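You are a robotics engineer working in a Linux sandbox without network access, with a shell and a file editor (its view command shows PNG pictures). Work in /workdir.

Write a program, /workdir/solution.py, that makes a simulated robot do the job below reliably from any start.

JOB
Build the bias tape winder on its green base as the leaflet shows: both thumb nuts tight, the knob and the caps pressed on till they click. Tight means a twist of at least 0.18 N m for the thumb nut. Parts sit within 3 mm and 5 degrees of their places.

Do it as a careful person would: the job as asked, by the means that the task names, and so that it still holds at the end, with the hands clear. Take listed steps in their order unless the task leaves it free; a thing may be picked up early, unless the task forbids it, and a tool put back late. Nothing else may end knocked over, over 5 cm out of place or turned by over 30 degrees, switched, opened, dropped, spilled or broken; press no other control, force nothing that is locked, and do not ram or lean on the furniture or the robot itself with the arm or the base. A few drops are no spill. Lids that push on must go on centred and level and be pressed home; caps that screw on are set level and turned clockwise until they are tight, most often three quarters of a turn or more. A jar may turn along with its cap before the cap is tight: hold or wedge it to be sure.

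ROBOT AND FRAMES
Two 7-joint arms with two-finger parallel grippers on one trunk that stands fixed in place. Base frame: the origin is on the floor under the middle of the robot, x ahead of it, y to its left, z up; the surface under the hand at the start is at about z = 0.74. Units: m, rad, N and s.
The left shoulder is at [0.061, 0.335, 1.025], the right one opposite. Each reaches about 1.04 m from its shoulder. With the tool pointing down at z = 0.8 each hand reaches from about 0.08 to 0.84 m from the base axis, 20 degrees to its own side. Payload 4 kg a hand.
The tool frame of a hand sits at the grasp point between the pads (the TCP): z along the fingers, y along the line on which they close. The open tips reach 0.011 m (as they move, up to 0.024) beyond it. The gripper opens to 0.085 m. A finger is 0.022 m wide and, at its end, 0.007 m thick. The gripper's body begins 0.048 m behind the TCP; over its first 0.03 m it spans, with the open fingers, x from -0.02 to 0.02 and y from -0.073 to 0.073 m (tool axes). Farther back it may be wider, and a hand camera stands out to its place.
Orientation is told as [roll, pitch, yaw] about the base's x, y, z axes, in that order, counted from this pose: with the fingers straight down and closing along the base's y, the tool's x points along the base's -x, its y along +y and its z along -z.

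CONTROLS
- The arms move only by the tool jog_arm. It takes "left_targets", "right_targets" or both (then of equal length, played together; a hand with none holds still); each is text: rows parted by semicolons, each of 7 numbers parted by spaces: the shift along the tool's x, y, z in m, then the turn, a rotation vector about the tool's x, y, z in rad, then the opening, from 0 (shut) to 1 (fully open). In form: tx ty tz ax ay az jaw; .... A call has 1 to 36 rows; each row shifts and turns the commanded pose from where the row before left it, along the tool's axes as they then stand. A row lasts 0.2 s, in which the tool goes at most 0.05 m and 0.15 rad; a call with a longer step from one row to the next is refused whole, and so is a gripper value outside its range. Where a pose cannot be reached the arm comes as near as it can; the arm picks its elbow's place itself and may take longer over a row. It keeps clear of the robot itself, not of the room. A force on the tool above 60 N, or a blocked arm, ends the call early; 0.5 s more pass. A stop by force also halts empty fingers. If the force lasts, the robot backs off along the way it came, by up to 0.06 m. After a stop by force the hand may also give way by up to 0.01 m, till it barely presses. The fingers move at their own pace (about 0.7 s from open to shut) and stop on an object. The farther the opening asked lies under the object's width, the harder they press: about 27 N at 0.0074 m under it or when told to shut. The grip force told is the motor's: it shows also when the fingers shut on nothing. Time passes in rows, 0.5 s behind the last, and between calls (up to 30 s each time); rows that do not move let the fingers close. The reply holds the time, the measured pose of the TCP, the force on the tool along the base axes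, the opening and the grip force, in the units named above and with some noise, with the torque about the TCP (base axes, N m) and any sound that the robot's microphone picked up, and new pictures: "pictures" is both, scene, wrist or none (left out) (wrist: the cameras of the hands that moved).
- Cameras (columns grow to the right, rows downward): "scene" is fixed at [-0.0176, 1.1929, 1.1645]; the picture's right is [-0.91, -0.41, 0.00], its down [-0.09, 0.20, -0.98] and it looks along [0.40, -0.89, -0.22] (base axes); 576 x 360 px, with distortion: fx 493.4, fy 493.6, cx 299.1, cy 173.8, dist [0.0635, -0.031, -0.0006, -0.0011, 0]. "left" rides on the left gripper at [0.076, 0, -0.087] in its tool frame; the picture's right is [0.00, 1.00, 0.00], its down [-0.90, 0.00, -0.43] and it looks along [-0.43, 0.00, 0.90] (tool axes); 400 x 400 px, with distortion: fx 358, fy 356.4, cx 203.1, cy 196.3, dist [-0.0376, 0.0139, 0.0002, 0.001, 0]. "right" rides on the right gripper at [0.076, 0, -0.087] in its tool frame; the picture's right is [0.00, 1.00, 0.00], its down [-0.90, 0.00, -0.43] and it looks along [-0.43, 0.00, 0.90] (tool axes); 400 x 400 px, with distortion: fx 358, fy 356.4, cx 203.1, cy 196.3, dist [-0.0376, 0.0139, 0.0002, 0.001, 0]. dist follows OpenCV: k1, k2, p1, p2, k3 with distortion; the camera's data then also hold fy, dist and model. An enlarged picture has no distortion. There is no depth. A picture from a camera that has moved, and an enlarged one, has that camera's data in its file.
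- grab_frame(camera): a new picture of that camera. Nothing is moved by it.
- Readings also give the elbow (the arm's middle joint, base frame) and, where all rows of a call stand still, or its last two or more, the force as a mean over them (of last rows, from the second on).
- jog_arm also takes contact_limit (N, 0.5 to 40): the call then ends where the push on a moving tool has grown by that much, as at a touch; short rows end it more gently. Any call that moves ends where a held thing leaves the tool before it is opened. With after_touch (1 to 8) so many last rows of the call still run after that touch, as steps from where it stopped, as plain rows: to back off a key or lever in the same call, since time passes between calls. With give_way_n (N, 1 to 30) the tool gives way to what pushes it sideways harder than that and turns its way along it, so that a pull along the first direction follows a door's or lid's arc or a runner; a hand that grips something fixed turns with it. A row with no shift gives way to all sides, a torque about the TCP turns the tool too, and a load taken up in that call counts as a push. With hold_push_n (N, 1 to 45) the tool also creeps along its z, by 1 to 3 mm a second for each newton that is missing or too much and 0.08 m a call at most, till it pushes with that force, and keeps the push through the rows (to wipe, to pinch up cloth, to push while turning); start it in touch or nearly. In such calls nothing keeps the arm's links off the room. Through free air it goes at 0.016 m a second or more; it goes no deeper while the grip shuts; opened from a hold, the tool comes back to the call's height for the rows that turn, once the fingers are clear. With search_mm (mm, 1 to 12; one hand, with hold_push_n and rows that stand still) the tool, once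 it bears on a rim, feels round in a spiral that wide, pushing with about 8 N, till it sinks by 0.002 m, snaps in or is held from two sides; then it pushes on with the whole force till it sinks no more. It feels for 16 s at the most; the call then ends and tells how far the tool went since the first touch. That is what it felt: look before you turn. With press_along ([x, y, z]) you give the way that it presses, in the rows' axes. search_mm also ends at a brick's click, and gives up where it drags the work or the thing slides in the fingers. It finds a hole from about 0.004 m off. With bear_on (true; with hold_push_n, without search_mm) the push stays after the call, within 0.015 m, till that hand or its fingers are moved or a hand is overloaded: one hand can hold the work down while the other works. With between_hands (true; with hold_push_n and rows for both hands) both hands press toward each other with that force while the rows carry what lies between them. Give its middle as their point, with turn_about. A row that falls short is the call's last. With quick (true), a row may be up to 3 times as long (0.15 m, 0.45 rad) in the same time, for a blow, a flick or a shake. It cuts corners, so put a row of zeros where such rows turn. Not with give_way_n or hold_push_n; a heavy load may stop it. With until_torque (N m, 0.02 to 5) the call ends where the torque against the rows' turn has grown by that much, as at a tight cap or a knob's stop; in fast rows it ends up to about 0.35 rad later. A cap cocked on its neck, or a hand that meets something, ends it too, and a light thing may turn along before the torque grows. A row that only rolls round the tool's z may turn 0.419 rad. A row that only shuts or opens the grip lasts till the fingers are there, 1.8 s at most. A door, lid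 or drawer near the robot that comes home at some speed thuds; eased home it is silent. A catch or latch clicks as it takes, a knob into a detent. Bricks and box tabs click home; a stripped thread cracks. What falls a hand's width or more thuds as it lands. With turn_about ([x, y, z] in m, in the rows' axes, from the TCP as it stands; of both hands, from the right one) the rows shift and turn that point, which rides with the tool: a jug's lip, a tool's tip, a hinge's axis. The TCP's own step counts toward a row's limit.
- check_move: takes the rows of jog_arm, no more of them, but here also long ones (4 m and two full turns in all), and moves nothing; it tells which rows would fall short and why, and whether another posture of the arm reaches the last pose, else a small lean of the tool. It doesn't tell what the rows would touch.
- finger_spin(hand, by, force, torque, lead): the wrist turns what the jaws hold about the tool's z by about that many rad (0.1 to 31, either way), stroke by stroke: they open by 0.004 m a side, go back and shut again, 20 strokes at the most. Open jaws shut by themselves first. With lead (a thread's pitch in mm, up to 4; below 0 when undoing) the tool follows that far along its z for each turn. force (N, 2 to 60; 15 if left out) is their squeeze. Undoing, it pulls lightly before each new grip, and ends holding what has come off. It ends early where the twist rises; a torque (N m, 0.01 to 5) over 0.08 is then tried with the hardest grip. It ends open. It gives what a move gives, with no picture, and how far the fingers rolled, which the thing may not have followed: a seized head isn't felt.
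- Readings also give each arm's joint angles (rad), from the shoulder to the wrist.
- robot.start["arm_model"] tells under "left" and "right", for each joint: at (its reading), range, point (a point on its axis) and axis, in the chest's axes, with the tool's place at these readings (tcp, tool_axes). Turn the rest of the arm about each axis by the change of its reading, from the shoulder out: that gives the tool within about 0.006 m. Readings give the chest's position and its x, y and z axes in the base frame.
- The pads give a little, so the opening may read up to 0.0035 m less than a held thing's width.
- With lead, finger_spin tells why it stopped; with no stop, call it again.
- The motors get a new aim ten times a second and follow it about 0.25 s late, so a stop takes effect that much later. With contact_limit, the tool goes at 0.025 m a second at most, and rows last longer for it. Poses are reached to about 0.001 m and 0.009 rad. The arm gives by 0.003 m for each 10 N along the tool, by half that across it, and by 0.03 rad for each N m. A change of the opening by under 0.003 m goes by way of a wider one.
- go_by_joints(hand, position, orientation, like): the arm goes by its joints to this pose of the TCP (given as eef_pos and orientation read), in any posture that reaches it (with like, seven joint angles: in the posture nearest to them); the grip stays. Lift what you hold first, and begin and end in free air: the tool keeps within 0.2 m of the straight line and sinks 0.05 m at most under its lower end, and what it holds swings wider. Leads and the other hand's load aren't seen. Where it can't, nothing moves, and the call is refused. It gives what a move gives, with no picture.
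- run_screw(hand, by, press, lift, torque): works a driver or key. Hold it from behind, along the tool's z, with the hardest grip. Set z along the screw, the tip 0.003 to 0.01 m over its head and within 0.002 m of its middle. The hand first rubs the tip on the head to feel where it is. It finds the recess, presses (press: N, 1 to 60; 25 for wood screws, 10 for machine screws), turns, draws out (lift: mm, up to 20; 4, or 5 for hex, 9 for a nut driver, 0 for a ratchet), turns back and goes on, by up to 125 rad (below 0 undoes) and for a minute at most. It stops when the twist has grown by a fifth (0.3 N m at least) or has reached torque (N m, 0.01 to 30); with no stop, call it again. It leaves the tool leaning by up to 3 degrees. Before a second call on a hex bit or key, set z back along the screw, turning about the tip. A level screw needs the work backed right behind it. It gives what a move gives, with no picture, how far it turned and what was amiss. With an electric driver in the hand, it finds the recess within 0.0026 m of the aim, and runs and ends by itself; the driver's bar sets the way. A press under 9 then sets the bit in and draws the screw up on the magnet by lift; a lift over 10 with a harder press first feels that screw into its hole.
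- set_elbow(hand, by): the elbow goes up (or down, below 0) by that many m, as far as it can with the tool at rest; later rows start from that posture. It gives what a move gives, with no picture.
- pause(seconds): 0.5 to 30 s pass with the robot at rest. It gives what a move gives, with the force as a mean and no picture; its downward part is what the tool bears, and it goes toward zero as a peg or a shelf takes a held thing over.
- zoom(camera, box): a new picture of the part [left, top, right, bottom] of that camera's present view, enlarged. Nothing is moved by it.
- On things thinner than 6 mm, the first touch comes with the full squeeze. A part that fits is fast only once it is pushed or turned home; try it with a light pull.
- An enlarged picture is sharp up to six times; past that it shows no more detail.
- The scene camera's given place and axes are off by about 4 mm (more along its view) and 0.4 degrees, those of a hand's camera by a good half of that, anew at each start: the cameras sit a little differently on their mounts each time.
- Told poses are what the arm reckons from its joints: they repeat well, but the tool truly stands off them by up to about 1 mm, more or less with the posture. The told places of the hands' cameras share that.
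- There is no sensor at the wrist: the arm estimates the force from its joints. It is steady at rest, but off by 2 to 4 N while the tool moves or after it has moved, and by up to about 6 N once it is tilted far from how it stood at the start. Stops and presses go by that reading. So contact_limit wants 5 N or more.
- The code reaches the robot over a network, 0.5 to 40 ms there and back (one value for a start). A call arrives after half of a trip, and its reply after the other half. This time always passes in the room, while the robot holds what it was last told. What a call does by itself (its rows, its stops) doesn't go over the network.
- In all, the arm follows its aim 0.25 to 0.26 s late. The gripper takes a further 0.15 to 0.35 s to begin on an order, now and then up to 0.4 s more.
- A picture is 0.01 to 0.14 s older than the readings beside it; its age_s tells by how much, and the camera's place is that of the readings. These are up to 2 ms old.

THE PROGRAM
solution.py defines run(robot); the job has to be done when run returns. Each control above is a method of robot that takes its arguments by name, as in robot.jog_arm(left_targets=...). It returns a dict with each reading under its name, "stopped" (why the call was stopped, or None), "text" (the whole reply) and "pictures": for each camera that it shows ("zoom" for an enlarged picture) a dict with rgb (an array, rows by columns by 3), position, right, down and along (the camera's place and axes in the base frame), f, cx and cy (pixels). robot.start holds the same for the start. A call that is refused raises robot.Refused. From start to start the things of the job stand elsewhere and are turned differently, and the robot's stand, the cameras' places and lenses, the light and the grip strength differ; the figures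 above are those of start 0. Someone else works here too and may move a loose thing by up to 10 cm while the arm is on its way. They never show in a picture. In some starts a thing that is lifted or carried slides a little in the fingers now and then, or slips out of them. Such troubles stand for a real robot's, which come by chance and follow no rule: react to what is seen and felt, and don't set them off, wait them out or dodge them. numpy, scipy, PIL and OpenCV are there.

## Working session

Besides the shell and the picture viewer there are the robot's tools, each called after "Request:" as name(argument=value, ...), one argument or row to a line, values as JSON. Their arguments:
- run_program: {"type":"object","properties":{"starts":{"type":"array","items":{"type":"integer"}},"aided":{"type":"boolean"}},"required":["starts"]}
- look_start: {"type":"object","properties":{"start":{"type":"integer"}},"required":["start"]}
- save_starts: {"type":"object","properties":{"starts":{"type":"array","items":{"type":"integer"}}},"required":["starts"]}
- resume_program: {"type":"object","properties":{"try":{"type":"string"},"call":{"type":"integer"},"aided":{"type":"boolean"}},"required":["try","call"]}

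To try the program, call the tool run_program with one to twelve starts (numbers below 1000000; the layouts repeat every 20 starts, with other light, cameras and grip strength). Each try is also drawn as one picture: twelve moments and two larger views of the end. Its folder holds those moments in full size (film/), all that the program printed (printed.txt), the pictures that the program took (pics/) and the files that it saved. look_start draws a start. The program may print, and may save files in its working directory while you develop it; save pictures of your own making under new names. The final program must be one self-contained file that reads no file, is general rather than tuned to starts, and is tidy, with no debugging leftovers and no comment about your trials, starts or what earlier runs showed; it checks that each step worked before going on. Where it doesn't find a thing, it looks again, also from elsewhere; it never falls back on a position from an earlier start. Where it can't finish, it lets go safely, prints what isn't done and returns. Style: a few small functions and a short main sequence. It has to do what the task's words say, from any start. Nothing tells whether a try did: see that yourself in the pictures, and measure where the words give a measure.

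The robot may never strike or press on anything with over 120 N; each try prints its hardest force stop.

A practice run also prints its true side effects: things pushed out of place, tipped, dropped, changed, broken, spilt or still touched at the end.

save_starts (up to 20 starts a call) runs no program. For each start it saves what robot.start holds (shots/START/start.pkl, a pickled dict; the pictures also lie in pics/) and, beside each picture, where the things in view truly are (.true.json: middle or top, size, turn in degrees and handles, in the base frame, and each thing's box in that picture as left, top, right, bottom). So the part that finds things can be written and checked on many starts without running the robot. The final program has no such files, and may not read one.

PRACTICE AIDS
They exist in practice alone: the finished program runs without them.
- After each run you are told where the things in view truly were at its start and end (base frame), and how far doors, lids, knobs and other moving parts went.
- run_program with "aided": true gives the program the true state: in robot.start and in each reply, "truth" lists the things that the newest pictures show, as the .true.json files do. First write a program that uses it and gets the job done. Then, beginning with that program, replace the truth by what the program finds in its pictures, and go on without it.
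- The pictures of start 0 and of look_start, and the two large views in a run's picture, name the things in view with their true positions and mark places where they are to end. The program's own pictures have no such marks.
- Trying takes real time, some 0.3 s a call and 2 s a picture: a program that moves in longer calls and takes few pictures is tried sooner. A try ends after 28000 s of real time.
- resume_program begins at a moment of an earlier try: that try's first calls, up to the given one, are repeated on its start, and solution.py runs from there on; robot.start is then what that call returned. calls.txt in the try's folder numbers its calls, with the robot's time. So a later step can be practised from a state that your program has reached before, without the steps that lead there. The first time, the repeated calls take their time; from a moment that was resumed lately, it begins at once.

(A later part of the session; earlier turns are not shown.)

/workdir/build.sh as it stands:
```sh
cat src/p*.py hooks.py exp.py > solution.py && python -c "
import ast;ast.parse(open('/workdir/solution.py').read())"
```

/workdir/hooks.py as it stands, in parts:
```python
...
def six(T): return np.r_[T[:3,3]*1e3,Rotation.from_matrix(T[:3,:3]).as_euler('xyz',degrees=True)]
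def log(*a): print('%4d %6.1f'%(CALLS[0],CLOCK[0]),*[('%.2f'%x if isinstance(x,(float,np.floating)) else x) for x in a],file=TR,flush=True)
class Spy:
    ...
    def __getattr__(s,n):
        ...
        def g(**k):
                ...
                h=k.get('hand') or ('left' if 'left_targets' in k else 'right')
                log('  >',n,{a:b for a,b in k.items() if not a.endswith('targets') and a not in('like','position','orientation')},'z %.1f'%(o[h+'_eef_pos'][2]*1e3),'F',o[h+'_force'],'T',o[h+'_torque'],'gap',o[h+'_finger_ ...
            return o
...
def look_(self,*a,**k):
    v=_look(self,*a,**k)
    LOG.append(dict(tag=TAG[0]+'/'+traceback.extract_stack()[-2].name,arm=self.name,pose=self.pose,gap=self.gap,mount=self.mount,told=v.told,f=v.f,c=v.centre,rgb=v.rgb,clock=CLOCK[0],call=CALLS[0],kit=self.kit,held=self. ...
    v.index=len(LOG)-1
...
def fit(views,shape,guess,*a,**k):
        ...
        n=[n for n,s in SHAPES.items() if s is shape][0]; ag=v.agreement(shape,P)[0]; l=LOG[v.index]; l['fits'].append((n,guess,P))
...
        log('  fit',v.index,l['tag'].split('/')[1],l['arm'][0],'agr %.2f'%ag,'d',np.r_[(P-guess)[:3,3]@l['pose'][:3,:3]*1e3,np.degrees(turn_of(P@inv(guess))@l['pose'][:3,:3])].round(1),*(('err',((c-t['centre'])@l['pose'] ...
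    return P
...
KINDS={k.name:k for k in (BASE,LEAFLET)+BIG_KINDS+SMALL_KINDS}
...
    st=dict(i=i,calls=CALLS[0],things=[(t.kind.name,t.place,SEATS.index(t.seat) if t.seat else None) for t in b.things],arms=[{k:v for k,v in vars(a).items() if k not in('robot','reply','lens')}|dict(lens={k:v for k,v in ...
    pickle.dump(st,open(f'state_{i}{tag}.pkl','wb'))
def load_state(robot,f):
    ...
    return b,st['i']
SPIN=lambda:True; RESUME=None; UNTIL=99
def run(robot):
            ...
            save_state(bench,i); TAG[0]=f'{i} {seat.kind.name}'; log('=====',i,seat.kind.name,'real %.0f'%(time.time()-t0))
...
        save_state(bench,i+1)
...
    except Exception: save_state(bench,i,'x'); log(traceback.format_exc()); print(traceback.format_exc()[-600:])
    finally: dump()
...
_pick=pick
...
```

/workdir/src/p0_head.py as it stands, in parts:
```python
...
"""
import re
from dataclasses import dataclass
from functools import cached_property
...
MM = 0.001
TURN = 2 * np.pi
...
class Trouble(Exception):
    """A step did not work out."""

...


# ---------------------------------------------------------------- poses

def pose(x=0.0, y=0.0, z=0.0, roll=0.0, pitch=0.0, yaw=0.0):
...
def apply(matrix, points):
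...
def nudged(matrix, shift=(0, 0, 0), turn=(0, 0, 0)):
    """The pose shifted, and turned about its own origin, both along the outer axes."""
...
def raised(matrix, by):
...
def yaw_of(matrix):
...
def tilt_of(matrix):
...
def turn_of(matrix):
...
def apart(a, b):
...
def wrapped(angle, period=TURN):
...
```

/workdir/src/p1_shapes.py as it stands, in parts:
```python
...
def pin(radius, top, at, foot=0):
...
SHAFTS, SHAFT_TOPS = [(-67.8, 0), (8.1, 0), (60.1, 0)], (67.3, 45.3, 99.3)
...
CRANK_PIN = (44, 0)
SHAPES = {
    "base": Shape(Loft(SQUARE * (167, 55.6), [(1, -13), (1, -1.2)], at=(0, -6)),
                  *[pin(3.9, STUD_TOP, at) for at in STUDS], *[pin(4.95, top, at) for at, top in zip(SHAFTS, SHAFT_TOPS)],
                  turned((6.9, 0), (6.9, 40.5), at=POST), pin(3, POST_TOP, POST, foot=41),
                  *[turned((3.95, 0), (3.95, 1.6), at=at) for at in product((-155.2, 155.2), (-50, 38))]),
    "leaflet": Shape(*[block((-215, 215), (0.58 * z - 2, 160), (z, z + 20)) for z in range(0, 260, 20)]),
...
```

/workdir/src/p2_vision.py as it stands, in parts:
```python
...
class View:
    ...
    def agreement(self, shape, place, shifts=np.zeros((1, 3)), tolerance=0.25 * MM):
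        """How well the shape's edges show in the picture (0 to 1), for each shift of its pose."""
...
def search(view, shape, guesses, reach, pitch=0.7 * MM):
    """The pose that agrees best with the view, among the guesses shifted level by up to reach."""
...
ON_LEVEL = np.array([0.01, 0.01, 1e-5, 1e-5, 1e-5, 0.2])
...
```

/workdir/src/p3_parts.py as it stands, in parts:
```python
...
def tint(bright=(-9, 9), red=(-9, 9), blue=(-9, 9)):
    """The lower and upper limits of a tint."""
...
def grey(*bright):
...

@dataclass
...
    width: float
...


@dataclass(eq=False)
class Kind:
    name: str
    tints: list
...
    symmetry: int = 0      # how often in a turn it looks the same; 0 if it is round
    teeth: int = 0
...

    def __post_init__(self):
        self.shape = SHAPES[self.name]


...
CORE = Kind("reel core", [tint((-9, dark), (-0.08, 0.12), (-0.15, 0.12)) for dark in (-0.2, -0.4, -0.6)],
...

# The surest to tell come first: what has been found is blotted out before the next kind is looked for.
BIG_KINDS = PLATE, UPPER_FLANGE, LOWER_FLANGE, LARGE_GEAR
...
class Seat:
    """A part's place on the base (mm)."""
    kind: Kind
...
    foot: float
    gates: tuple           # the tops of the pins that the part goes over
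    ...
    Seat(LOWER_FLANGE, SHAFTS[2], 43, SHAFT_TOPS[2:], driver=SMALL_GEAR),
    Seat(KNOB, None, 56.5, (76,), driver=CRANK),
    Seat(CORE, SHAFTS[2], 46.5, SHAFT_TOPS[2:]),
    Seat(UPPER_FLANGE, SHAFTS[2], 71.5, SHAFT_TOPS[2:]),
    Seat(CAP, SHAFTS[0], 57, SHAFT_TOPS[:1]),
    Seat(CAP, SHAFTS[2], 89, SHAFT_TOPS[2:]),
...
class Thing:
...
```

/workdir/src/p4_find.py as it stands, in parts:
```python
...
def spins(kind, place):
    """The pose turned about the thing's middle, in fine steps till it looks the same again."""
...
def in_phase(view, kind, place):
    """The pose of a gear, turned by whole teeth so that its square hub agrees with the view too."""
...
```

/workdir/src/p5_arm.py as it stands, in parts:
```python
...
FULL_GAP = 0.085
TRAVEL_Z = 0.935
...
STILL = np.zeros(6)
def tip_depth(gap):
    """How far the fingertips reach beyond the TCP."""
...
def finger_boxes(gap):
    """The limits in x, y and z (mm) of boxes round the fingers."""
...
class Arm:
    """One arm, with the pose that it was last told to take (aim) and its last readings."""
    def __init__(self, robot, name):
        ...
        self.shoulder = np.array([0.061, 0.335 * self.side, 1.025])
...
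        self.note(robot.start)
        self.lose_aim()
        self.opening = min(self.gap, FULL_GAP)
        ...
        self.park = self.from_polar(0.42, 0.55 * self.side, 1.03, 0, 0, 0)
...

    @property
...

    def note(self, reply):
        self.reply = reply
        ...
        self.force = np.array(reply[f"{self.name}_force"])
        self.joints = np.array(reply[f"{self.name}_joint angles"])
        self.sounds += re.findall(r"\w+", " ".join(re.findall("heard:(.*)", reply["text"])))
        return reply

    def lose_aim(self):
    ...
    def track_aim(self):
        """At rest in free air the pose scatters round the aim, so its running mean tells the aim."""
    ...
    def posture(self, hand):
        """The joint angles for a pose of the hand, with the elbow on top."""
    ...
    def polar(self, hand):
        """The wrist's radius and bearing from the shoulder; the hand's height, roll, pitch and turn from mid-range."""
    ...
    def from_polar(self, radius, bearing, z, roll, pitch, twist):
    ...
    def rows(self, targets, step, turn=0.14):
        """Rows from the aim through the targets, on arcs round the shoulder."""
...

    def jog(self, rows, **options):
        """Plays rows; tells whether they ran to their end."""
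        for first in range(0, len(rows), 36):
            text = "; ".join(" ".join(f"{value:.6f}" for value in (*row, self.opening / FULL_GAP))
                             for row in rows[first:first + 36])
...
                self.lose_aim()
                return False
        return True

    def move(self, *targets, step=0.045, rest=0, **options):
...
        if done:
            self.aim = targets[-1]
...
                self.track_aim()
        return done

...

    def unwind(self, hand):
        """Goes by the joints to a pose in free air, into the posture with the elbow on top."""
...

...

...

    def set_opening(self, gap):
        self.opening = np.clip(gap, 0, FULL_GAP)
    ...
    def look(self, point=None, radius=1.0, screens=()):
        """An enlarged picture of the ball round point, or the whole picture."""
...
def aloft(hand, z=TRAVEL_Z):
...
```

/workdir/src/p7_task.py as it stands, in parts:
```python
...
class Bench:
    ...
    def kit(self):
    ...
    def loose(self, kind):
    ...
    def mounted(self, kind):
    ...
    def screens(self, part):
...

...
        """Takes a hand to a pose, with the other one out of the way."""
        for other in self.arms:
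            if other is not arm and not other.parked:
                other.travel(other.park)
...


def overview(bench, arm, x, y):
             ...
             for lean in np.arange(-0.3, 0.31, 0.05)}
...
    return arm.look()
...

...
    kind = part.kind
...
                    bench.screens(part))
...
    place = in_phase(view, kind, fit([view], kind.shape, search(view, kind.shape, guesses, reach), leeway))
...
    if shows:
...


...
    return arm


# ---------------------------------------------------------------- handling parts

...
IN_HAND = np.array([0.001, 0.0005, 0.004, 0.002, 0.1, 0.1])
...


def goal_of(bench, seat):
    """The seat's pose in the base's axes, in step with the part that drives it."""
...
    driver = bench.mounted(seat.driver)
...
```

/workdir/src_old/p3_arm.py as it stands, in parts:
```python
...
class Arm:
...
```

```bash
cd /workdir && python - <<'E'
import re
s=open('src/p3_parts.py').read()
a=s.index('@dataclass(eq=False)\nclass Kind'); b=s.index('# The surest')
s=s[:a]+'''@dataclass
class Handle:
    """Where the fingers can hold a part (mm)."""
    width: float
    tip: float             # height of the fingertips over the part's foot
    x: float = 0
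    ways: int = 24         # from how many sides
    cost: float = 0


@dataclass(eq=False)
class Kind:
    name: str
    tints: list
    handles: list = ()
    symmetry: int = 0      # how often in a turn it looks the same; 0 if it is round
    teeth: int = 0
    squeeze: float = 10    # how far under its width the fingers are told to go (mm)

    def __post_init__(self):
        self.shape = SHAPES[self.name]


BASE = Kind("base", [tint(red=(-9, -0.28), blue=(0, 0.35))], symmetry=1)
LEAFLET = Kind("leaflet", [grey(0.1, 9)], symmetry=1)
PLATE = Kind("bridge plate", [grey(-0.3, 9)], [Handle(38, 1.5, x, 2, abs(x) / 20) for x in (0, -20, 20, -40)], 1)
UPPER_FLANGE = Kind("upper reel flange", [grey(0, 9)], [Handle(22, 5.5)])
LOWER_FLANGE = Kind("lower reel flange", [tint(red=(0.2, 9), blue=(-9, 0.08))], [Handle(32.8, 5.5)], 4)
LARGE_GEAR = Kind("large gear", [grey(-0.3, 9)], [Handle(23.8, 16)], 4, teeth=28)
IDLER = Kind("idler gear", [tint(red=(-9, -0.25), blue=(0.38, 9))], [Handle(23.8, 12.5)], 22, teeth=22)
SMALL_GEAR = Kind("small gear", [tint(red=(-0.2, 0.2), blue=(-9, -0.25))], [Handle(23.8, 22)], 4, teeth=12)
CRANK = Kind("crank arm", [grey(-9, 0.1)], [Handle(34, 2, ways=2), Handle(8, 16, CRANK_PIN[0], cost=2)], 1)
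NUT = Kind("thumb nut", [tint(red=(-9, 0.18), blue=(-9, -0.18)), tint((0.33, 9))], [Handle(27.6, 3)])
CORE = Kind("reel core", [tint((-9, dark), (-0.08, 0.12), (-0.15, 0.12)) for dark in (-0.2, -0.4, -0.6)],
            [Handle(40.6, 6)], squeeze=2)
KNOB = Kind("knob", [tint(red=(0.08, 0.3), blue=(-0.25, 0.12))], [Handle(22.4, 8)])
PILLAR = Kind("bridge pillar", [tint((-9, -0.45), (-0.28, -0.02), (0.06, 0.45))], [Handle(18, 6)])
ROLLER = Kind("guide roller", [tint(red=(-0.1, 9), blue=(0.42, 9))], [Handle(18, 2)])
CAP = Kind("cap", [tint(red=(0.25, 9), blue=(0.12, 9))], [Handle(21.8, 3)])
COLLAR = Kind("thrust collar", [grey(-0.8, 9)], [Handle(20, 2)])

'''+s[b:]
s=s.replace('''    offset: float = 0      # from the axis that it turns round
''','')
s=s.replace("Seat(KNOB, SHAFTS[0], 56, (76,), driver=CRANK, offset=CRANK_PIN[0])","Seat(KNOB, None, 56.5, (76,), driver=CRANK)")
s=s.replace("Seat(CAP, SHAFTS[0], 56.5","Seat(CAP, SHAFTS[0], 57").replace("88.5","89")
s=s.replace("    at: tuple\n","    at: tuple              # None for the pin of the crank\n")
open('src/p3_parts.py','w').write(s)

s=open('src/p5_arm.py').read()
a=s.index('    def jog(self'); b=s.index('    def unwind')
s=s[:a]+'''    def jog(self, rows, **options):
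        """Plays rows; tells whether they ran to their end."""
        for first in range(0, len(rows), 36):
            text = "; ".join(" ".join(f"{value:.6f}" for value in (*row, self.opening / FULL_GAP))
                             for row in rows[first:first + 36])
            reply = self.note(self.robot.jog_arm(**{f"{self.name}_targets": text}, **options))
            if reply["stopped"] or "out of reach" in reply["text"]:
                self.lose_aim()
                return False
        return True

    def move(self, *targets, step=0.045, rest=0, **options):
        """Moves through the targets; tells whether nothing stopped the hand."""
        done = self.jog(self.rows(targets, step) + [STILL] * rest, **options)
        if done:
            self.aim = targets[-1]
            if rest > 1 and apart(self.pose, self.aim) < 0.003 and abs(self.force[2]) < 4:
                self.track_aim()
        return done

    def sink(self, z, force):
        """Goes slowly down to the height z, for as long as the force gets the hand any farther."""
        before = np.inf
        while z + 1.5 * MM < self.pose[2, 3] < before - 1.5 * MM:
            before, start, rests = self.pose[2, 3], self.aim, self.rests
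            if not self.move(raised(start, z - start[2, 3]), step=0.002, contact_limit=force) and "row's line" in self.reply["text"]:
                self.aim, self.rests = raised(start, (self.pose - start)[2, 3]), min(rests, 1)

'''+s[b:]
s=s.replace('''        self.joints = np.array(reply[f"{self.name}_joint angles"])
''','''        self.joints = np.array(reply[f"{self.name}_joint angles"])
        self.sounds += re.findall(r"\\w+", " ".join(re.findall("heard:(.*)", reply["text"])))
''').replace('''        self.note(robot.start)
''','''        self.sounds = []
        self.note(robot.start)
''').replace('''        self.kit = None   # the pose of the base as this arm measures it
''','''        self.kit = None    # the pose of the base as this arm measures it
        self.held = None   # the pose of a part in the hand
''')
open('src/p5_arm.py','w').write(s)
s=open('src/p0_head.py').read()
s=s.replace('from dataclasses','import re\nfrom dataclasses')
open('src/p0_head.py','w').write(s)
E
cat > src/p6_plan.py <<'E'
# ---------------------------------------------------------------- choosing grips

PALM = 0.048          # from the TCP
FINGER_ROOM = 0.011   # how much wider than a part the fingers open
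BODY_BOXES = [((-21, 21), (-45, 45), (48, 80)), ((-40, 40), (-45, 45), (78, 150)), ((-70, 70), (-70, 70), (150, 360)),
              ((-98, -20), (-22, 22), (68, 150))]


@dataclass
class Plan:
    cost: float
    arm: Arm
    part: Thing
    width: float
    grip: np.ndarray      # the pose of the hand in the part's axes
    goal: np.ndarray      # the pose of the part in the base's axes


def grips(kind, leans=(0, -0.2, 0.2, -0.4, 0.4)):
    """The cost, the width and the pose of the hand in the part's axes for each way to hold it."""
    for handle, lean in product(kind.handles, leans):
        for way in range(handle.ways):
            tips = pose(handle.x * MM, 0, (handle.tip + 11 * abs(np.sin(lean))) * MM, 0, lean, TURN * way / handle.ways)
            yield handle.cost + 4 * abs(lean), handle.width * MM, tips @ pose(z=tip_depth(handle.width * MM))


def crowding(hand, gap, clouds):
    """Near 0 if the hand has room among the clouds of points, 3 where it touches one."""
    boxes = np.array(finger_boxes(gap) + BODY_BOXES) * MM
    total = 0
    for cloud in clouds:
        local = apply(inv(hand), cloud)
        local = local[np.abs(local[:, :2]).max(1) < 0.12][:, None]
        room = np.maximum(boxes[..., 0] - local, local - boxes[..., 1]).max(2).min(initial=1)
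        total += 3 * np.exp(-room / (3 * MM))
    return total


def effort_among(things):
    """A function that tells how hard it is for an arm to have its hand in a pose among the things."""
    clouds, known = [apply(thing.place, thing.kind.shape.cloud) for thing in things], {}

    def effort(arm, hand, gap):
        strain = max(arm.strain(hand), arm.strain(aloft(hand)))
        if strain > 1.2:
            return np.inf
        key = (hand.round(4) + 0).tobytes(), gap
        if key not in known:
            known[key] = crowding(hand, gap, clouds)
        return strain + known[key] + 0.1 * arm.parked

    return effort


def drop_of(seat, grip):
    """How far the part has to slide down its pin by itself, because the palm would meet the pin."""
    return 0 if seat.kind is PLATE else max(0, (seat.gates[0] + 4 - seat.foot) * MM - grip[2, 3] - PALM)


def best_plan(arms, things, part, seat, goal):
    """The easiest way for one hand to take the part to the goal, or None."""
    effort = effort_among([thing for thing in things if thing is not part])
    goals = [goal @ pose(yaw=yaw) for yaw in np.linspace(0, TURN, part.kind.symmetry or 24, endpoint=False)]
    picks = [(cost + effort(arm, part.place @ grip, width + FINGER_ROOM), arm, width, grip)
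             for cost, width, grip in grips(part.kind) for arm in arms]
    limit, best = 9, None
    for cost, arm, width, grip in sorted(picks, key=lambda pick: pick[0]):
        for end in goals if cost < limit else ():
            total = cost + effort(arm, raised(things[0].place @ end @ grip, drop_of(seat, grip)), width + FINGER_ROOM)
            if total < limit:
                limit, best = total, Plan(total, arm, part, width, grip, end)
    return best


E
python - <<'E'
s=open('/workdir/src/p5_arm.py').read()
s=s.replace('''    def note(self''','''    @property
    def parked(self):
        return apart(self.pose, self.park) < 0.02

    def note(self''')
open('/workdir/src/p5_arm.py','w').write(s)
s=open('/workdir/src/p7_task.py').read()
s=s.replace("other is not arm and apart(other.pose, other.park) > 0.02","other is not arm and not other.parked")
s=s[:s.index('def inspect(')]+'''def inspect(bench, arm, part, reach, heights=(0,), leeway=ON_LEVEL):
    """Brings the part's pose up to date from a close picture; tells whether the picture shows it."""
    kind = part.kind
    view = arm.look(part.middle + (0, 0, np.mean(heights)), kind.shape.radius + reach + np.ptp(heights) / 3,
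                    bench.screens(part))
    guesses = [raised(spun, height) for height in heights
               for spun in (spins(kind, part.place) if kind.symmetry > 1 and len(heights) == 1 else [part.place])]
    place = in_phase(view, kind, fit([view], kind.shape, search(view, kind.shape, guesses, reach), leeway))
    shows = view.agreement(kind.shape, place)[0] > 0.33
    if shows:
        part.place = place
    return shows


def reach_over(bench, part, height, gap):
    """Takes the handier arm's fingertips to a height over the top of a mounted part, and returns that arm."""
    effort = effort_among([thing for thing in bench.things if thing is not part])
    x, y, z = part.place[:3, 3] + (0, 0, part.kind.shape.high[2] + tip_depth(gap))
    ways = [(arm, pose(x, y, z, yaw=yaw_of(arm.aim) + turn), abs(turn) / 20)
            for arm in bench.arms for turn in np.arange(-6, 6) * TURN / 12]
    arm, hand, _ = min(ways, key=lambda way: effort(way[0], way[1], gap) + way[2])
    bench.travel(arm, raised(hand, height), gap)
    return arm


# ---------------------------------------------------------------- handling parts

TOUCH = 9   # N
IN_HAND = np.array([0.001, 0.0005, 0.004, 0.002, 0.1, 0.1])
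ON_PIN = np.array([0.0005, 0.0005, 0.003, 0.01, 0.01, 0.2])
NUDGES = [(0, 0), (0, 0), (1.5, 0), (-1.5, 0), (0, 1.5), (0, -1.5), (3, 0), (-3, 0)]


def goal_of(bench, seat):
    """The seat's pose in the base's axes, in step with the part that drives it."""
    if not seat.driver:
        return pose(*np.r_[seat.at, seat.foot] * MM)
    driver = bench.mounted(seat.driver)
    if driver is not bench.things[-1]:
        inspect(bench, reach_over(bench, driver, 0.02, FULL_GAP), driver, 1.5 * MM)
    place = inv(bench.kit) @ driver.place
    x, y = np.array(seat.at) * MM if seat.at else apply(place, np.r_[CRANK_PIN, 0] * MM)[:2]
    ahead = wrapped(yaw_of(place) - driver.seat.yaw, TURN / driver.kind.symmetry)
    return pose(x, y, seat.foot * MM, yaw=seat.yaw + seat.ratio * ahead)


def choose(bench, seat, near):
    goal = goal_of(bench, seat)
    if not bench.loose(seat.kind):
        look_again(bench, seat.kind, near)
    plans = [best_plan(bench.arms, bench.things, part, seat, goal) for part in bench.loose(seat.kind)]
    if not any(plans):
        raise Trouble(f"no hand can get at the {seat.kind.name}")
    return min(filter(None, plans), key=lambda plan: plan.cost)


def pick(bench, plan):
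    arm, part, name = plan.arm, plan.part, plan.part.kind.name
    bench.travel(arm, raised(part.place @ plan.grip, 0.05), plan.width + FINGER_ROOM)
    expected = part.place
    if not inspect(bench, arm, part, 8 * MM):
        raise Lost(f"the {name} is not where it was")
    if apart(part.place, expected) > 5 * MM or abs(yaw_of(inv(expected) @ part.place)) > 0.12:
        raise Trouble(f"the {name} lies otherwise than it seemed")
    hand = part.place @ plan.grip
    arm.move(raised(hand, 0.045), hand, step=0.005, rest=1, contact_limit=TOUCH)
    if apart(arm.pose, hand) > 3 * MM:
        raise Lost(f"the fingers met something at the {name}")
    arm.set_opening(plan.width - part.kind.squeeze * MM)
    if abs(arm.gap - plan.width) > 4 * MM:
        raise Lost(f"the fingers missed the {name}")
    arm.held = inv(arm.pose) @ part.place
    arm.held[1, 3] = inv(plan.grip)[1, 3]


def check_hold(arm, kind):
    """Brings the pose of the part in the hand up to date from a picture."""
    place = arm.pose @ arm.held
    view = arm.look(apply(place, kind.shape.middle), kind.shape.radius + 8 * MM)
    place = search(view, kind.shape, [raised(place, -slide) for slide in np.arange(-4, 12, 0.8) * MM], 0.8 * MM)
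    place = fit([view], kind.shape, place, IN_HAND, (2.5, 2, 1.5, 1, 0.7, 0.4, 0.25), arm.pose)
    if view.agreement(kind.shape, place)[0] < 0.3:
        raise Lost(f"the {kind.name} does not show in the fingers")
    arm.held = inv(arm.pose) @ place


def hand_for(arm, kind, goal):
    """The pose of the hand that puts the held part at the goal."""
    if not kind.symmetry:
        goal = goal @ pose(yaw=yaw_of(inv(goal) @ arm.aim @ arm.held))
    return goal @ inv(arm.held)


def pass_gate(arm, kind, goal, gate, end):
    """Threads the held part over a pin that ends at the height gate over the goal, and on down to the height end."""
    for x, y in NUDGES:
        check_hold(arm, kind)
        hand = hand_for(arm, kind, goal) @ pose(x * MM, y * MM)
        arm.move(raised(hand, gate + 5 * MM), step=0.004, rest=2)
        arm.sink(hand[2, 3] + end, TOUCH)
        if arm.pose[2, 3] - hand[2, 3] < gate - 4 * MM:
            return
        arm.move(raised(arm.aim, 12 * MM), step=0.004, rest=2)
    raise Trouble(f"the {kind.name} does not go on")


def insert(bench, plan, seat):
    arm, goal = plan.arm, plan.arm.kit @ plan.goal
    gates = (np.array(seat.gates) - seat.foot) * MM
    bench.travel(arm, raised(goal @ plan.grip, gates[0] + 15 * MM))
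    for gate, end in zip(gates, [*gates[1:] + 15 * MM, drop_of(seat, plan.grip)]):
        pass_gate(arm, seat.kind, goal, gate, end)
    let_go(arm)
    plan.part.place = goal
    if not inspect(bench, arm, plan.part, 1 * MM, np.arange(0, gates[-1], MM)[:30], ON_PIN):
        raise Lost(f"the {seat.kind.name} does not show in its place")
    if (plan.part.place - goal)[2, 3] > (10 if seat.kind is NUT else 2.5) * MM:
        raise Trouble(f"the {seat.kind.name} has not gone all the way down")


def let_go(arm):
    arm.set_opening(arm.gap + FINGER_ROOM)
    arm.held = None
    arm.move(raised(arm.aim, 0.04), step=0.015, rest=2)


def mount(bench, seat):
    """Puts a part on the seat; begins anew where a step fails."""
    near = bench.kit[:3, 3]
    for _ in range(6):
        plan = choose(bench, seat, near)
        try:
            pick(bench, plan)
            insert(bench, plan, seat)
        except Lost as trouble:
            print(f"{trouble}; looking again")
            near = plan.arm.pose[:3, 3]
            bench.things.remove(plan.part)
            let_go(plan.arm)
        except Trouble as trouble:
            print(f"{trouble}; trying again")
            if plan.arm.held is not None:
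                raise
        else:
            bench.things.remove(plan.part)
            bench.things.append(Thing(seat.kind, plan.part.place, seat))
            return bench.things[-1]
    raise Trouble(f"the {seat.kind.name} could not be mounted")


# ---------------------------------------------------------------- fastening

LEAD = 1.25       # mm a turn
TIGHTEN = 0.3     # N m
STROKE = 4.8      # rad


def run_down(arm, nut):
    """Spins the nut down its stud with a light grip, which slips once the nut bears."""
    seat, width = arm.kit @ pose(*np.r_[nut.seat.at, nut.seat.foot] * MM), NUT.handles[0].width * MM
    way = max(0, (nut.place - seat)[2, 3])
    hand = nudged(arm.aim, (seat - arm.aim)[:3, 3] + (0, 0, way + 6 * MM + tip_depth(width)))
    hand = arm.from_polar(*arm.polar(hand)[:5], STROKE / 2)
    arm.move(raised(hand, 0.02), rest=2)
    arm.sink(hand[2, 3], TOUCH)
    descent = LEAD * MM * STROKE / TURN
    for _ in range(round(way / descent)):
        for arm.opening, row in ((width - 4 * MM, (0, 0, descent, 0, 0, STROKE)), (width + 8 * MM, (0, 0, 0, 0, 0, -STROKE))):
            if not arm.jog([STILL] + [np.array(row) / 12] * 12):
                raise Trouble("the hand was stopped at the thumb nut")


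def tighten(bench, nut):
    arm = reach_over(bench, nut, 0.015, NUT.handles[0].width * MM + FINGER_ROOM)
    run_down(arm, nut)
    for _ in range(4):
        reply = arm.note(arm.robot.finger_spin(hand=arm.name, by=6, force=50, torque=TIGHTEN, lead=LEAD))
        if "stopped" in reply["text"]:
            break
    arm.lose_aim()
    let_go(arm)
    inspect(bench, arm, nut, 1 * MM, np.arange(-10, 1) * MM, ON_PIN)


def press_home(bench):
    """Presses the knob and the caps with shut fingers till each has clicked in."""
    parts = [thing for thing in reversed(bench.things) if thing.seat and thing.kind in (KNOB, CAP)]
    for force, part in product((20, 30, 40), parts):
        arm = reach_over(bench, part, 0.008, 0)
        above = arm.aim
        arm.move(raised(above, -0.007))
        arm.jog([STILL] * 6, hold_push_n=force)
        arm.lose_aim()
        arm.move(raised(above, 0.015), step=0.015, rest=2)
        if sum(hand.sounds.count("snap") - hand.sounds.count("pop") for hand in bench.arms) >= len(parts):
            return
    raise Trouble(f"the {parts[0].kind.name} did not click in")


'''
s=s.replace('''    def travel(self, arm, hand):
        """Takes a hand to a pose, with the other one out of the way."""''','''    def travel(self, arm, hand, gap=None):
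        """Takes a hand to a pose, with the other one out of the way."""''').replace("        arm.travel(hand)\n","        arm.travel(hand, gap)\n")
s=s.replace('''    arm.opening = FULL_GAP
    bench.travel(arm, hands[min(hands, key=lambda lean: arm.strain(hands[lean]) + 3 * abs(lean))])''','''    bench.travel(arm, hands[min(hands, key=lambda lean: arm.strain(hands[lean]) + 3 * abs(lean))], FULL_GAP)''')
open('/workdir/src/p7_task.py','w').write(s)
s=open('/workdir/src/p5_arm.py').read()
a=s.index('    def travel(self'); b=s.index('    def set_opening')
s=s[:a]+'''    def travel(self, hand, gap=None):
        """Goes up to the travelling height, across, and down to the pose; the fingers go to gap on the way."""
        if self.aim[2, 3] < TRAVEL_Z - MM:
            self.expect(self.move(aloft(self.aim), step=0.035))
        self.opening = self.opening if gap is None else gap
        arrived = self.move(aloft(hand))
        self.expect(not self.reply["stopped"])
        if not arrived or np.abs(self.joints - self.posture(aloft(hand)))[:5].max() > 1.7:
            self.unwind(aloft(hand, TRAVEL_Z + 0.03))
        self.expect(self.move(hand, step=0.03, rest=2))

    def expect(self, arrived):
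        if not arrived:
            raise Trouble(f"the {self.name} hand was stopped on its way")

'''+s[b:]
open('/workdir/src/p5_arm.py','w').write(s)
s=open('/workdir/src/p0_head.py').read()
s=s.replace('''# ---------------------------------------------------------------- poses''','''class Lost(Trouble):
    """A part is not where it was thought to be."""


# ---------------------------------------------------------------- poses''')
open('/workdir/src/p0_head.py','w').write(s)
s=open('/workdir/hooks.py').read()
s=s.replace("            mount(bench,seat)\n","""            part=mount(bench,seat)
            if seat.kind is NUT and SPIN(): tighten(bench,part)
            if seat.kind in (KNOB,CAP): press_home(bench)
            log('mounted',seat.kind.name,six(inv(bench.kit)@part.place))
""").replace("RESUME=None;","SPIN=lambda:True; RESUME=None;")
s=s.replace("        save_state(bench,i+1)\n","        save_state(bench,i+1)\n        for a in bench.arms: a.travel(a.park)\n")
s=s.replace("    except Exception: log(","    except Exception: save_state(bench,i,'x'); log(").replace("def save_state(b,i):","def save_state(b,i,tag=''):").replace("f'state_{i}.pkl'","f'state_{i}{tag}.pkl'")
s=s.replace("log('  fit',v.index,l['tag'],l['arm'][0],'agr %.2f'%ag,'inhand',six(inv(l['pose'])@P)[:5],'d',np.r_[(P-guess)[:3,3]@l['pose'][:3,:3]*1e3,np.degrees(turn_of(P@inv(guess))@l['pose'][:3,:3])])",
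"""c=apply(P,shape.middle); T=[t for t in (l['truth'] or []) if n.split()[-1] in t['name']]; t=min(T,key=lambda t:norm(c-t['centre'])) if T else None
        if l['held'] is not None: guess=l['pose']@l['held']
        log('  fit',v.index,l['tag'].split('/')[1],l['arm'][0],'agr %.2f'%ag,'d',np.r_[(P-guess)[:3,3]@l['pose'][:3,:3]*1e3,np.degrees(turn_of(P@inv(guess))@l['pose'][:3,:3])].round(1),*(('err',((c-t['centre'])@l['pose'][:3,:3]*1e3).round(1),'tilt',t['tilt']) if t else ()))""")
s=s.replace("kit=self.kit,","kit=self.kit,held=self.held,")
s=s.replace("' | '.join(ex)[:600])","' | '.join(ex).replace('the force on the tool changed by as much as was asked','CONTACT').replace(\"; the commanded pose now lies on the row's line, as far along as the tool got\",'')[:400])")
s=s.replace("'gap',o[h+'_finger_gap'],","'gap',o[h+'_finger_gap']*1e3,o[h+'_finger_force'],")
s+='''_print=print
def print(*a,**k):
    if 'file' not in k: log('!!',*a)
    _print(*a,**k)
_sink=Arm.sink
def sink_(s,z,f): _sink(s,z,f); log('  sunk short',(s.pose[2,3]-z)*1e3,'F',s.force,'gap',s.gap*1e3,s.reply[s.name+'_finger_force'])
Arm.sink=sink_
_pick=pick
def pick(b,p): log('  plan',p.arm.name,p.cost,'lean',tilt_of(p.grip),'at',six(p.part.place)[[0,1,2,5]]); _pick(b,p)
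'''
open('/workdir/hooks.py','w').write(s)
E
cat > exp.py <<'E'
SPIN=lambda:TAG[0].startswith('9')
E
sh build.sh; python -c "
exec(open('/workdir/dev.py').read())"
```

```text
(no output)
```

Request:
run_program(
  starts=[2,3,5,12,16,18],
  aided=true,
)

```text
start 2: the program ran to its end; ended at 530 s after 274 calls; force stops 0; side effects: none; picture: runs/013_start2/film.png
truly, at the start (base frame, m): thrust collar middle [0.4, 0.09, 0.745], turned 52.0 degrees; thrust collar middle [0.478, 0.33, 0.745], turned -95.0 degrees; thrust collar middle [0.406, 0.453, 0.745], turned -145.0 degrees; large gear middle [0.613, 0.286, 0.762], turned -160.0 degrees; idler gear middle [0.827, 0.445, 0.751], turned 113.0 degrees; small gear middle [0.449, 0.396, 0.762], turned 11.0 degrees; bridge pillar middle [0.598, 0.43, 0.756], turned 59.0 degrees; bridge pillar middle [0.581, 0.366, 0.756], turned 87.0 degrees; bridge plate middle [0.709, 0.121, 0.744], turned -91.0 degrees; crank arm middle [0.403, 0.249, 0.756], turned 1.0 degrees; lower reel flange middle [0.401, -0.273, 0.748], turned -121.0 degrees; reel core middle [0.539, -0.326, 0.752], turned -95.0 degrees; upper reel flange middle [0.727, -0.193, 0.748], turned -1.0 degrees; guide roller middle [0.632, -0.3, 0.756], turned 52.0 degrees; thumb nut middle [0.447, -0.037, 0.748], turned 83.0 degrees; thumb nut middle [0.521, -0.18, 0.748], turned -165.0 degrees
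truly, at the end (base frame, m): thrust collar middle [0.567, 0.133, 0.759], turned 48.0 degrees; thrust collar middle [0.567, 0.057, 0.759], turned 41.0 degrees; thrust collar middle [0.567, 0.004, 0.759], turned 176.0 degrees; large gear middle [0.567, 0.133, 0.786], turned -90.0 degrees; idler gear middle [0.567, 0.056, 0.775], turned 24.0 degrees; small gear middle [0.567, 0.004, 0.786], turned -90.0 degrees; bridge pillar middle [0.554, 0.467, 0.756], turned 57.0 degrees; bridge pillar middle [0.567, 0.208, 0.77], turned 4.0 degrees; bridge plate middle [0.709, 0.121, 0.744], turned -91.0 degrees; crank arm middle [0.403, 0.249, 0.756], turned 1.0 degrees; lower reel flange middle [0.401, -0.273, 0.748], turned -121.0 degrees; reel core middle [0.539, -0.326, 0.752], turned -95.0 degrees; upper reel flange middle [0.727, -0.193, 0.748], turned -1.0 degrees; guide roller middle [0.632, -0.3, 0.756], turned 52.0 degrees; thumb nut middle [0.447, -0.037, 0.748], turned 83.0 degrees; thumb nut middle [0.521, -0.18, 0.748], turned -165.0 degrees
the fingers missed the bridge pillar; looking again
the bridge pillar is not where it was; looking again
the bridge pillar is not where it was; looking again
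the bridge pillar is not where it was; looking again
the bridge pillar is not where it was; looking again
the bridge pillar is not where it was; looking again
the bridge pillar is not where it was; looking again
Traceback (most recent call last):
  File "solution.py", line 1184, in run
    part=mount(bench,seat)
  File "solution.py", line 1072, in mount
    raise Trouble(f"the {seat.kind.name} could not be mounted")
<run_path>.Trouble: the bridge pillar could not be mounted

start 3: the program ran to its end; ended at 946 s after 475 calls; force stops 0; side effects: none; picture: runs/013_start3/film.png
truly, at the start (base frame, m): thrust collar middle [0.473, 0.428, 0.745], turned 169.0 degrees; thrust collar middle [0.382, 0.242, 0.745], turned -126.0 degrees; thrust collar middle [0.741, 0.422, 0.745], turned 162.0 degrees; large gear middle [0.538, 0.313, 0.762], turned -53.0 degrees; idler gear middle [0.684, 0.317, 0.751], turned -89.0 degrees; small gear middle [0.614, 0.466, 0.762], turned 39.0 degrees; bridge pillar middle [0.437, 0.181, 0.756], turned 80.0 degrees; bridge pillar middle [0.365, 0.337, 0.756], turned 95.0 degrees; bridge plate middle [0.688, 0.049, 0.744], turned -80.0 degrees; crank arm middle [0.391, -0.086, 0.756], turned -171.0 degrees; lower reel flange middle [0.431, -0.293, 0.748], turned -150.0 degrees; reel core middle [0.463, -0.185, 0.752], turned -53.0 degrees; upper reel flange middle [0.698, -0.197, 0.748], turned 169.0 degrees; guide roller middle [0.571, -0.233, 0.756], turned 178.0 degrees; thumb nut middle [0.369, 0.294, 0.748], turned 0.0 degrees; thumb nut middle [0.412, 0.033, 0.748], turned -139.0 degrees
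truly, at the end (base frame, m): thrust collar middle [0.517, 0.057, 0.759], turned -131.0 degrees; thrust collar middle [0.517, 0.005, 0.759], turned -2.0 degrees; large gear middle [0.517, 0.133, 0.787], turned -88.0 degrees; idler gear middle [0.517, 0.057, 0.775], turned 171.0 degrees; small gear middle [0.517, 0.005, 0.786], turned -90.0 degrees; bridge pillar middle [0.517, 0.208, 0.77], turned -10.0 degrees; bridge plate middle [0.517, 0.066, 0.791], turned -90.0 degrees; crank arm middle [0.518, 0.114, 0.813], turned -87.0 degrees; lower reel flange middle [0.517, 0.005, 0.805], turned -90.0 degrees; reel core middle [0.517, 0.005, 0.813], turned 49.0 degrees; upper reel flange middle [0.517, 0.005, 0.834], turned -102.0 degrees; guide roller middle [0.473, -0.042, 0.81], turned 114.0 degrees; thumb nut middle [0.517, -0.077, 0.81], turned 14.0 degrees; thumb nut middle [0.517, 0.208, 0.803], turned 167.0 degrees; crank knob middle [0.52, 0.088, 0.827], turned -59.0 degrees; axle cap middle [0.517, 0.133, 0.819], turned -61.0 degrees
the crank arm is not where it was; looking again
the knob has not gone all the way down; trying again
the knob has not gone all the way down; trying again
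the fingers met something at the reel core; looking again

start 5: the program ran to its end; ended at 357 s after 169 calls; force stops 0; side effects: tw pillar0 on the floor; picture: runs/013_start5/film.png
truly, at the start (base frame, m): thrust collar middle [0.26, 0.012, 0.745], turned 104.0 degrees; thrust collar middle [0.231, 0.128, 0.745], turned 88.0 degrees; thrust collar middle [0.276, -0.064, 0.745], turned 85.0 degrees; large gear middle [0.367, 0.143, 0.762], turned -105.0 degrees; idler gear middle [0.51, 0.155, 0.751], turned -138.0 degrees; small gear middle [0.626, 0.22, 0.762], turned 161.0 degrees; bridge pillar middle [0.286, 0.104, 0.756], turned 86.0 degrees; bridge pillar middle [0.398, 0.303, 0.756], turned -156.0 degrees; bridge plate middle [0.608, -0.035, 0.744], turned -89.0 degrees; crank arm middle [0.259, -0.144, 0.756], turned -80.0 degrees; lower reel flange middle [0.476, -0.493, 0.748], turned 150.0 degrees; reel core middle [0.465, -0.327, 0.752], turned 162.0 degrees; upper reel flange middle [0.338, -0.336, 0.748], turned 180.0 degrees; guide roller middle [0.31, -0.192, 0.756], turned 25.0 degrees; thumb nut middle [0.332, -0.054, 0.748], turned -98.0 degrees; thumb nut middle [0.518, -0.062, 0.748], turned 151.0 degrees
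truly, at the end (base frame, m): thrust collar middle [0.417, -0.145, 0.759], turned 139.0 degrees; large gear middle [0.417, -0.017, 0.786], turned -90.0 degrees; idler gear middle [0.417, -0.093, 0.775], turned 123.0 degrees; small gear middle [0.417, -0.145, 0.786], turned 91.0 degrees; bridge pillar middle [-0.147, 0.404, 0.015], turned -97.0 degrees; bridge pillar middle [0.398, 0.303, 0.756], turned -156.0 degrees; bridge plate middle [0.608, -0.035, 0.744], turned -89.0 degrees; crank arm middle [0.259, -0.144, 0.756], turned -80.0 degrees; lower reel flange middle [0.476, -0.493, 0.748], turned 150.0 degrees; reel core middle [0.465, -0.327, 0.752], turned 162.0 degrees; upper reel flange middle [0.338, -0.336, 0.748], turned 180.0 degrees; guide roller middle [0.31, -0.192, 0.756], turned 25.0 degrees; thumb nut middle [0.332, -0.054, 0.748], turned -98.0 degrees; thumb nut middle [0.518, -0.062, 0.748], turned 151.0 degrees; crank knob middle [0.494, -0.389, 0.759], turned -88.0 degrees; axle cap middle [0.536, -0.189, 0.748], turned -120.0 degrees
the large gear lies otherwise than it seemed; trying again
the large gear is not where it was; looking again
the large gear lies otherwise than it seemed; trying again
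the right hand was stopped on its way; trying again
t)
    ~~~~~~^^^^^^^^^^^^^^^^^^^
  File "solution.py", line 1034, in insert
    bench.travel(arm, raised(goal @ plan.grip, gates[0] + 15 * MM))
    ~~~~~~~~~~~~^^^^^^^^^^^^^^^^^^^^^^^^^^^^^^^^^^^^^^^^^^^^^^^^^^^
  File "solution.py", line 874, in travel
    arm.travel(hand, gap)
    ~~~~~~~~~~^^^^^^^^^^^
  File "solution.py", line 735, in travel
    self.expect(not self.reply["stopped"])
    ~~~~~~~~~~~^^^^^^^^^^^^^^^^^^^^^^^^^^^
  File "solution.py", line 742, in expect
    raise Trouble(f"the {self.name} hand was stopped on its way")
<run_path>.Trouble: the right hand was stopped on its way

start 12: the program ran to its end; ended at 846 s after 424 calls; force stops 0; side effects: none; picture: runs/013_start12/film.png
truly, at the start (base frame, m): thrust collar middle [0.586, 0.396, 0.745], turned 1.0 degrees; thrust collar middle [0.679, 0.35, 0.745], turned 98.0 degrees; thrust collar middle [0.4, 0.275, 0.745], turned -142.0 degrees; large gear middle [0.596, 0.299, 0.762], turned -93.0 degrees; idler gear middle [0.399, 0.145, 0.751], turned 31.0 degrees; small gear middle [0.689, 0.432, 0.762], turned -2.0 degrees; bridge pillar middle [0.706, 0.225, 0.756], turned -31.0 degrees; bridge pillar middle [0.704, 0.097, 0.756], turned 165.0 degrees; bridge plate middle [0.652, 0.06, 0.744], turned -90.0 degrees; crank arm middle [0.588, 0.097, 0.756], turned 112.0 degrees; lower reel flange middle [0.553, -0.195, 0.748], turned 177.0 degrees; reel core middle [0.554, -0.348, 0.752], turned 143.0 degrees; upper reel flange middle [0.702, -0.2, 0.748], turned 27.0 degrees; guide roller middle [0.712, -0.006, 0.756], turned -145.0 degrees; thumb nut middle [0.393, 0.022, 0.748], turned -128.0 degrees; thumb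 nut middle [0.396, 0.327, 0.748], turned -52.0 degrees
truly, at the end (base frame, m): thrust collar middle [0.517, 0.133, 0.759], turned -74.0 degrees; thrust collar middle [0.517, 0.057, 0.759], turned 141.0 degrees; thrust collar middle [0.517, 0.005, 0.759], turned -150.0 degrees; large gear middle [0.517, 0.133, 0.787], turned -89.0 degrees; idler gear middle [0.517, 0.057, 0.775], turned -75.0 degrees; small gear middle [0.517, 0.005, 0.786], turned -89.0 degrees; bridge pillar middle [0.517, 0.208, 0.77], turned -165.0 degrees; bridge pillar middle [0.517, -0.077, 0.77], turned 74.0 degrees; bridge plate middle [0.517, 0.065, 0.791], turned -90.0 degrees; crank arm middle [0.517, 0.114, 0.813], turned -89.0 degrees; lower reel flange middle [0.517, 0.005, 0.805], turned -179.0 degrees; reel core middle [0.517, 0.005, 0.813], turned -158.0 degrees; upper reel flange middle [0.517, 0.005, 0.834], turned 71.0 degrees; guide roller middle [0.473, -0.042, 0.81], turned -114.0 degrees; thumb nut middle [0.517, 0.208, 0.803], turned -61.0 degrees; thumb nut middle [0.517, -0.077, 0.81], turned -36.0 degrees
the fingers met something at the reel core; looking again
the fingers met something at the cap; looking again

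start 16: the program ran to its end; ended at 282 s after 137 calls; force stops 0; side effects: none; picture: runs/013_start16/film.png
truly, at the start (base frame, m): thrust collar middle [0.748, 0.376, 0.745], turned 124.0 degrees; thrust collar middle [0.744, 0.49, 0.745], turned -65.0 degrees; thrust collar middle [0.599, 0.331, 0.745], turned -27.0 degrees; large gear middle [0.553, 0.428, 0.762], turned -94.0 degrees; idler gear middle [0.828, 0.424, 0.751], turned 34.0 degrees; small gear middle [0.494, 0.336, 0.762], turned 92.0 degrees; bridge pillar middle [0.46, 0.476, 0.756], turned 17.0 degrees; bridge pillar middle [0.445, 0.526, 0.756], turned 172.0 degrees; bridge plate middle [0.711, 0.175, 0.744], turned -75.0 degrees; crank arm middle [0.415, 0.333, 0.756], turned -74.0 degrees; lower reel flange middle [0.469, -0.172, 0.748], turned 136.0 degrees; reel core middle [0.437, 0.047, 0.752], turned 84.0 degrees; upper reel flange middle [0.723, -0.102, 0.748], turned -90.0 degrees; guide roller middle [0.537, -0.303, 0.756], turned 61.0 degrees; thumb nut middle [0.45, 0.246, 0.748], turned 112.0 degrees; thumb nut middle [0.429, 0.113, 0.748], turned -158.0 degrees
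truly, at the end (base frame, m): thrust collar middle [0.567, 0.055, 0.759], turned 18.0 degrees; thrust collar middle [0.567, 0.107, 0.759], turned -109.0 degrees; thrust collar middle [0.567, 0.183, 0.759], turned -86.0 degrees; large gear middle [0.567, 0.183, 0.786], turned -180.0 degrees; idler gear middle [0.884, 0.463, 0.751], turned 26.0 degrees; small gear middle [0.494, 0.336, 0.762], turned 92.0 degrees; bridge pillar middle [0.46, 0.476, 0.756], turned 17.0 degrees; bridge pillar middle [0.445, 0.526, 0.756], turned 172.0 degrees; bridge plate middle [0.711, 0.175, 0.744], turned -75.0 degrees; crank arm middle [0.415, 0.333, 0.756], turned -74.0 degrees; lower reel flange middle [0.469, -0.172, 0.748], turned 136.0 degrees; reel core middle [0.437, 0.047, 0.752], turned 84.0 degrees; upper reel flange middle [0.723, -0.102, 0.748], turned -90.0 degrees; thumb nut middle [0.45, 0.246, 0.748], turned 112.0 degrees; thumb nut middle [0.429, 0.113, 0.748], turned -158.0 degrees; crank knob middle [0.425, 0.161, 0.759], turned -179.0 degrees
the thrust collar has not gone all the way down; trying again
the idler gear is not where it was; looking again
Traceback (most recent call last):
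  File "solution.py", line 1184, in run
    part=mount(bench,seat)
  File "solution.py", line 1055, in mount
    plan = choose(bench, seat, near)
  File "solution.py", line 977, in choose
    raise Trouble(f"no hand can get at the {seat.kind.name}")
<run_path>.Trouble: no hand can get at the idler gear

start 18: the program ran to its end; ended at 351 s after 178 calls; force stops 0; side effects: none; picture: runs/013_start18/film.png
truly, at the start (base frame, m): thrust collar middle [0.366, -0.072, 0.745], turned 162.0 degrees; thrust collar middle [0.475, 0.227, 0.745], turned -42.0 degrees; thrust collar middle [0.346, 0.194, 0.745], turned 74.0 degrees; large gear middle [0.511, 0.14, 0.762], turned 169.0 degrees; idler gear middle [0.698, 0.18, 0.751], turned 28.0 degrees; small gear middle [0.421, 0.248, 0.762], turned 77.0 degrees; bridge pillar middle [0.613, 0.175, 0.756], turned -45.0 degrees; bridge pillar middle [0.548, 0.308, 0.756], turned 168.0 degrees; bridge plate middle [0.636, -0.126, 0.744], turned -83.0 degrees; crank arm middle [0.332, -0.306, 0.756], turned 121.0 degrees; lower reel flange middle [0.394, -0.508, 0.748], turned 53.0 degrees; reel core middle [0.429, -0.298, 0.752], turned 167.0 degrees; upper reel flange middle [0.561, -0.407, 0.748], turned -35.0 degrees; guide roller middle [0.656, -0.513, 0.756], turned 49.0 degrees; thumb nut middle [0.413, 0.075, 0.748], turned 36.0 degrees; thumb nut middle [0.428, -0.075, 0.748], turned 161.0 degrees
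truly, at the end (base frame, m): thrust collar middle [0.517, -0.093, 0.759], turned -106.0 degrees; thrust collar middle [0.517, -0.145, 0.759], turned -90.0 degrees; thrust collar middle [0.517, -0.017, 0.759], turned 29.0 degrees; large gear middle [0.511, 0.14, 0.762], turned 169.0 degrees; idler gear middle [0.698, 0.18, 0.751], turned 28.0 degrees; small gear middle [0.421, 0.248, 0.762], turned 77.0 degrees; bridge pillar middle [0.613, 0.175, 0.756], turned -45.0 degrees; bridge pillar middle [0.548, 0.308, 0.756], turned 168.0 degrees; bridge plate middle [0.636, -0.126, 0.744], turned -83.0 degrees; crank arm middle [0.332, -0.306, 0.756], turned 121.0 degrees; lower reel flange middle [0.394, -0.508, 0.748], turned 53.0 degrees; reel core middle [0.429, -0.298, 0.752], turned 167.0 degrees; upper reel flange middle [0.561, -0.407, 0.748], turned -35.0 degrees; guide roller middle [0.656, -0.513, 0.756], turned 49.0 degrees; thumb nut middle [0.413, 0.075, 0.748], turned 36.0 degrees; thumb nut middle [0.428, -0.075, 0.748], turned 161.0 degrees
the thrust collar has not gone all the way down; trying again
the fingers missed the thrust collar; looking again
Traceback (most recent call last):
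  File "solution.py", line 1184, in run
    part=mount(bench,seat)
  File "solution.py", line 1055, in mount
    plan = choose(bench, seat, near)
  File "solution.py", line 974, in choose
    look_again(bench, seat.kind, near)
    ~~~~~~~~~~^^^^^^^^^^^^^^^^^^^^^^^^
  File "solution.py", line 922, in look_again
    raise Trouble(f"no {kind.name} is to be seen")
<run_path>.Trouble: no thrust collar is to be seen
```

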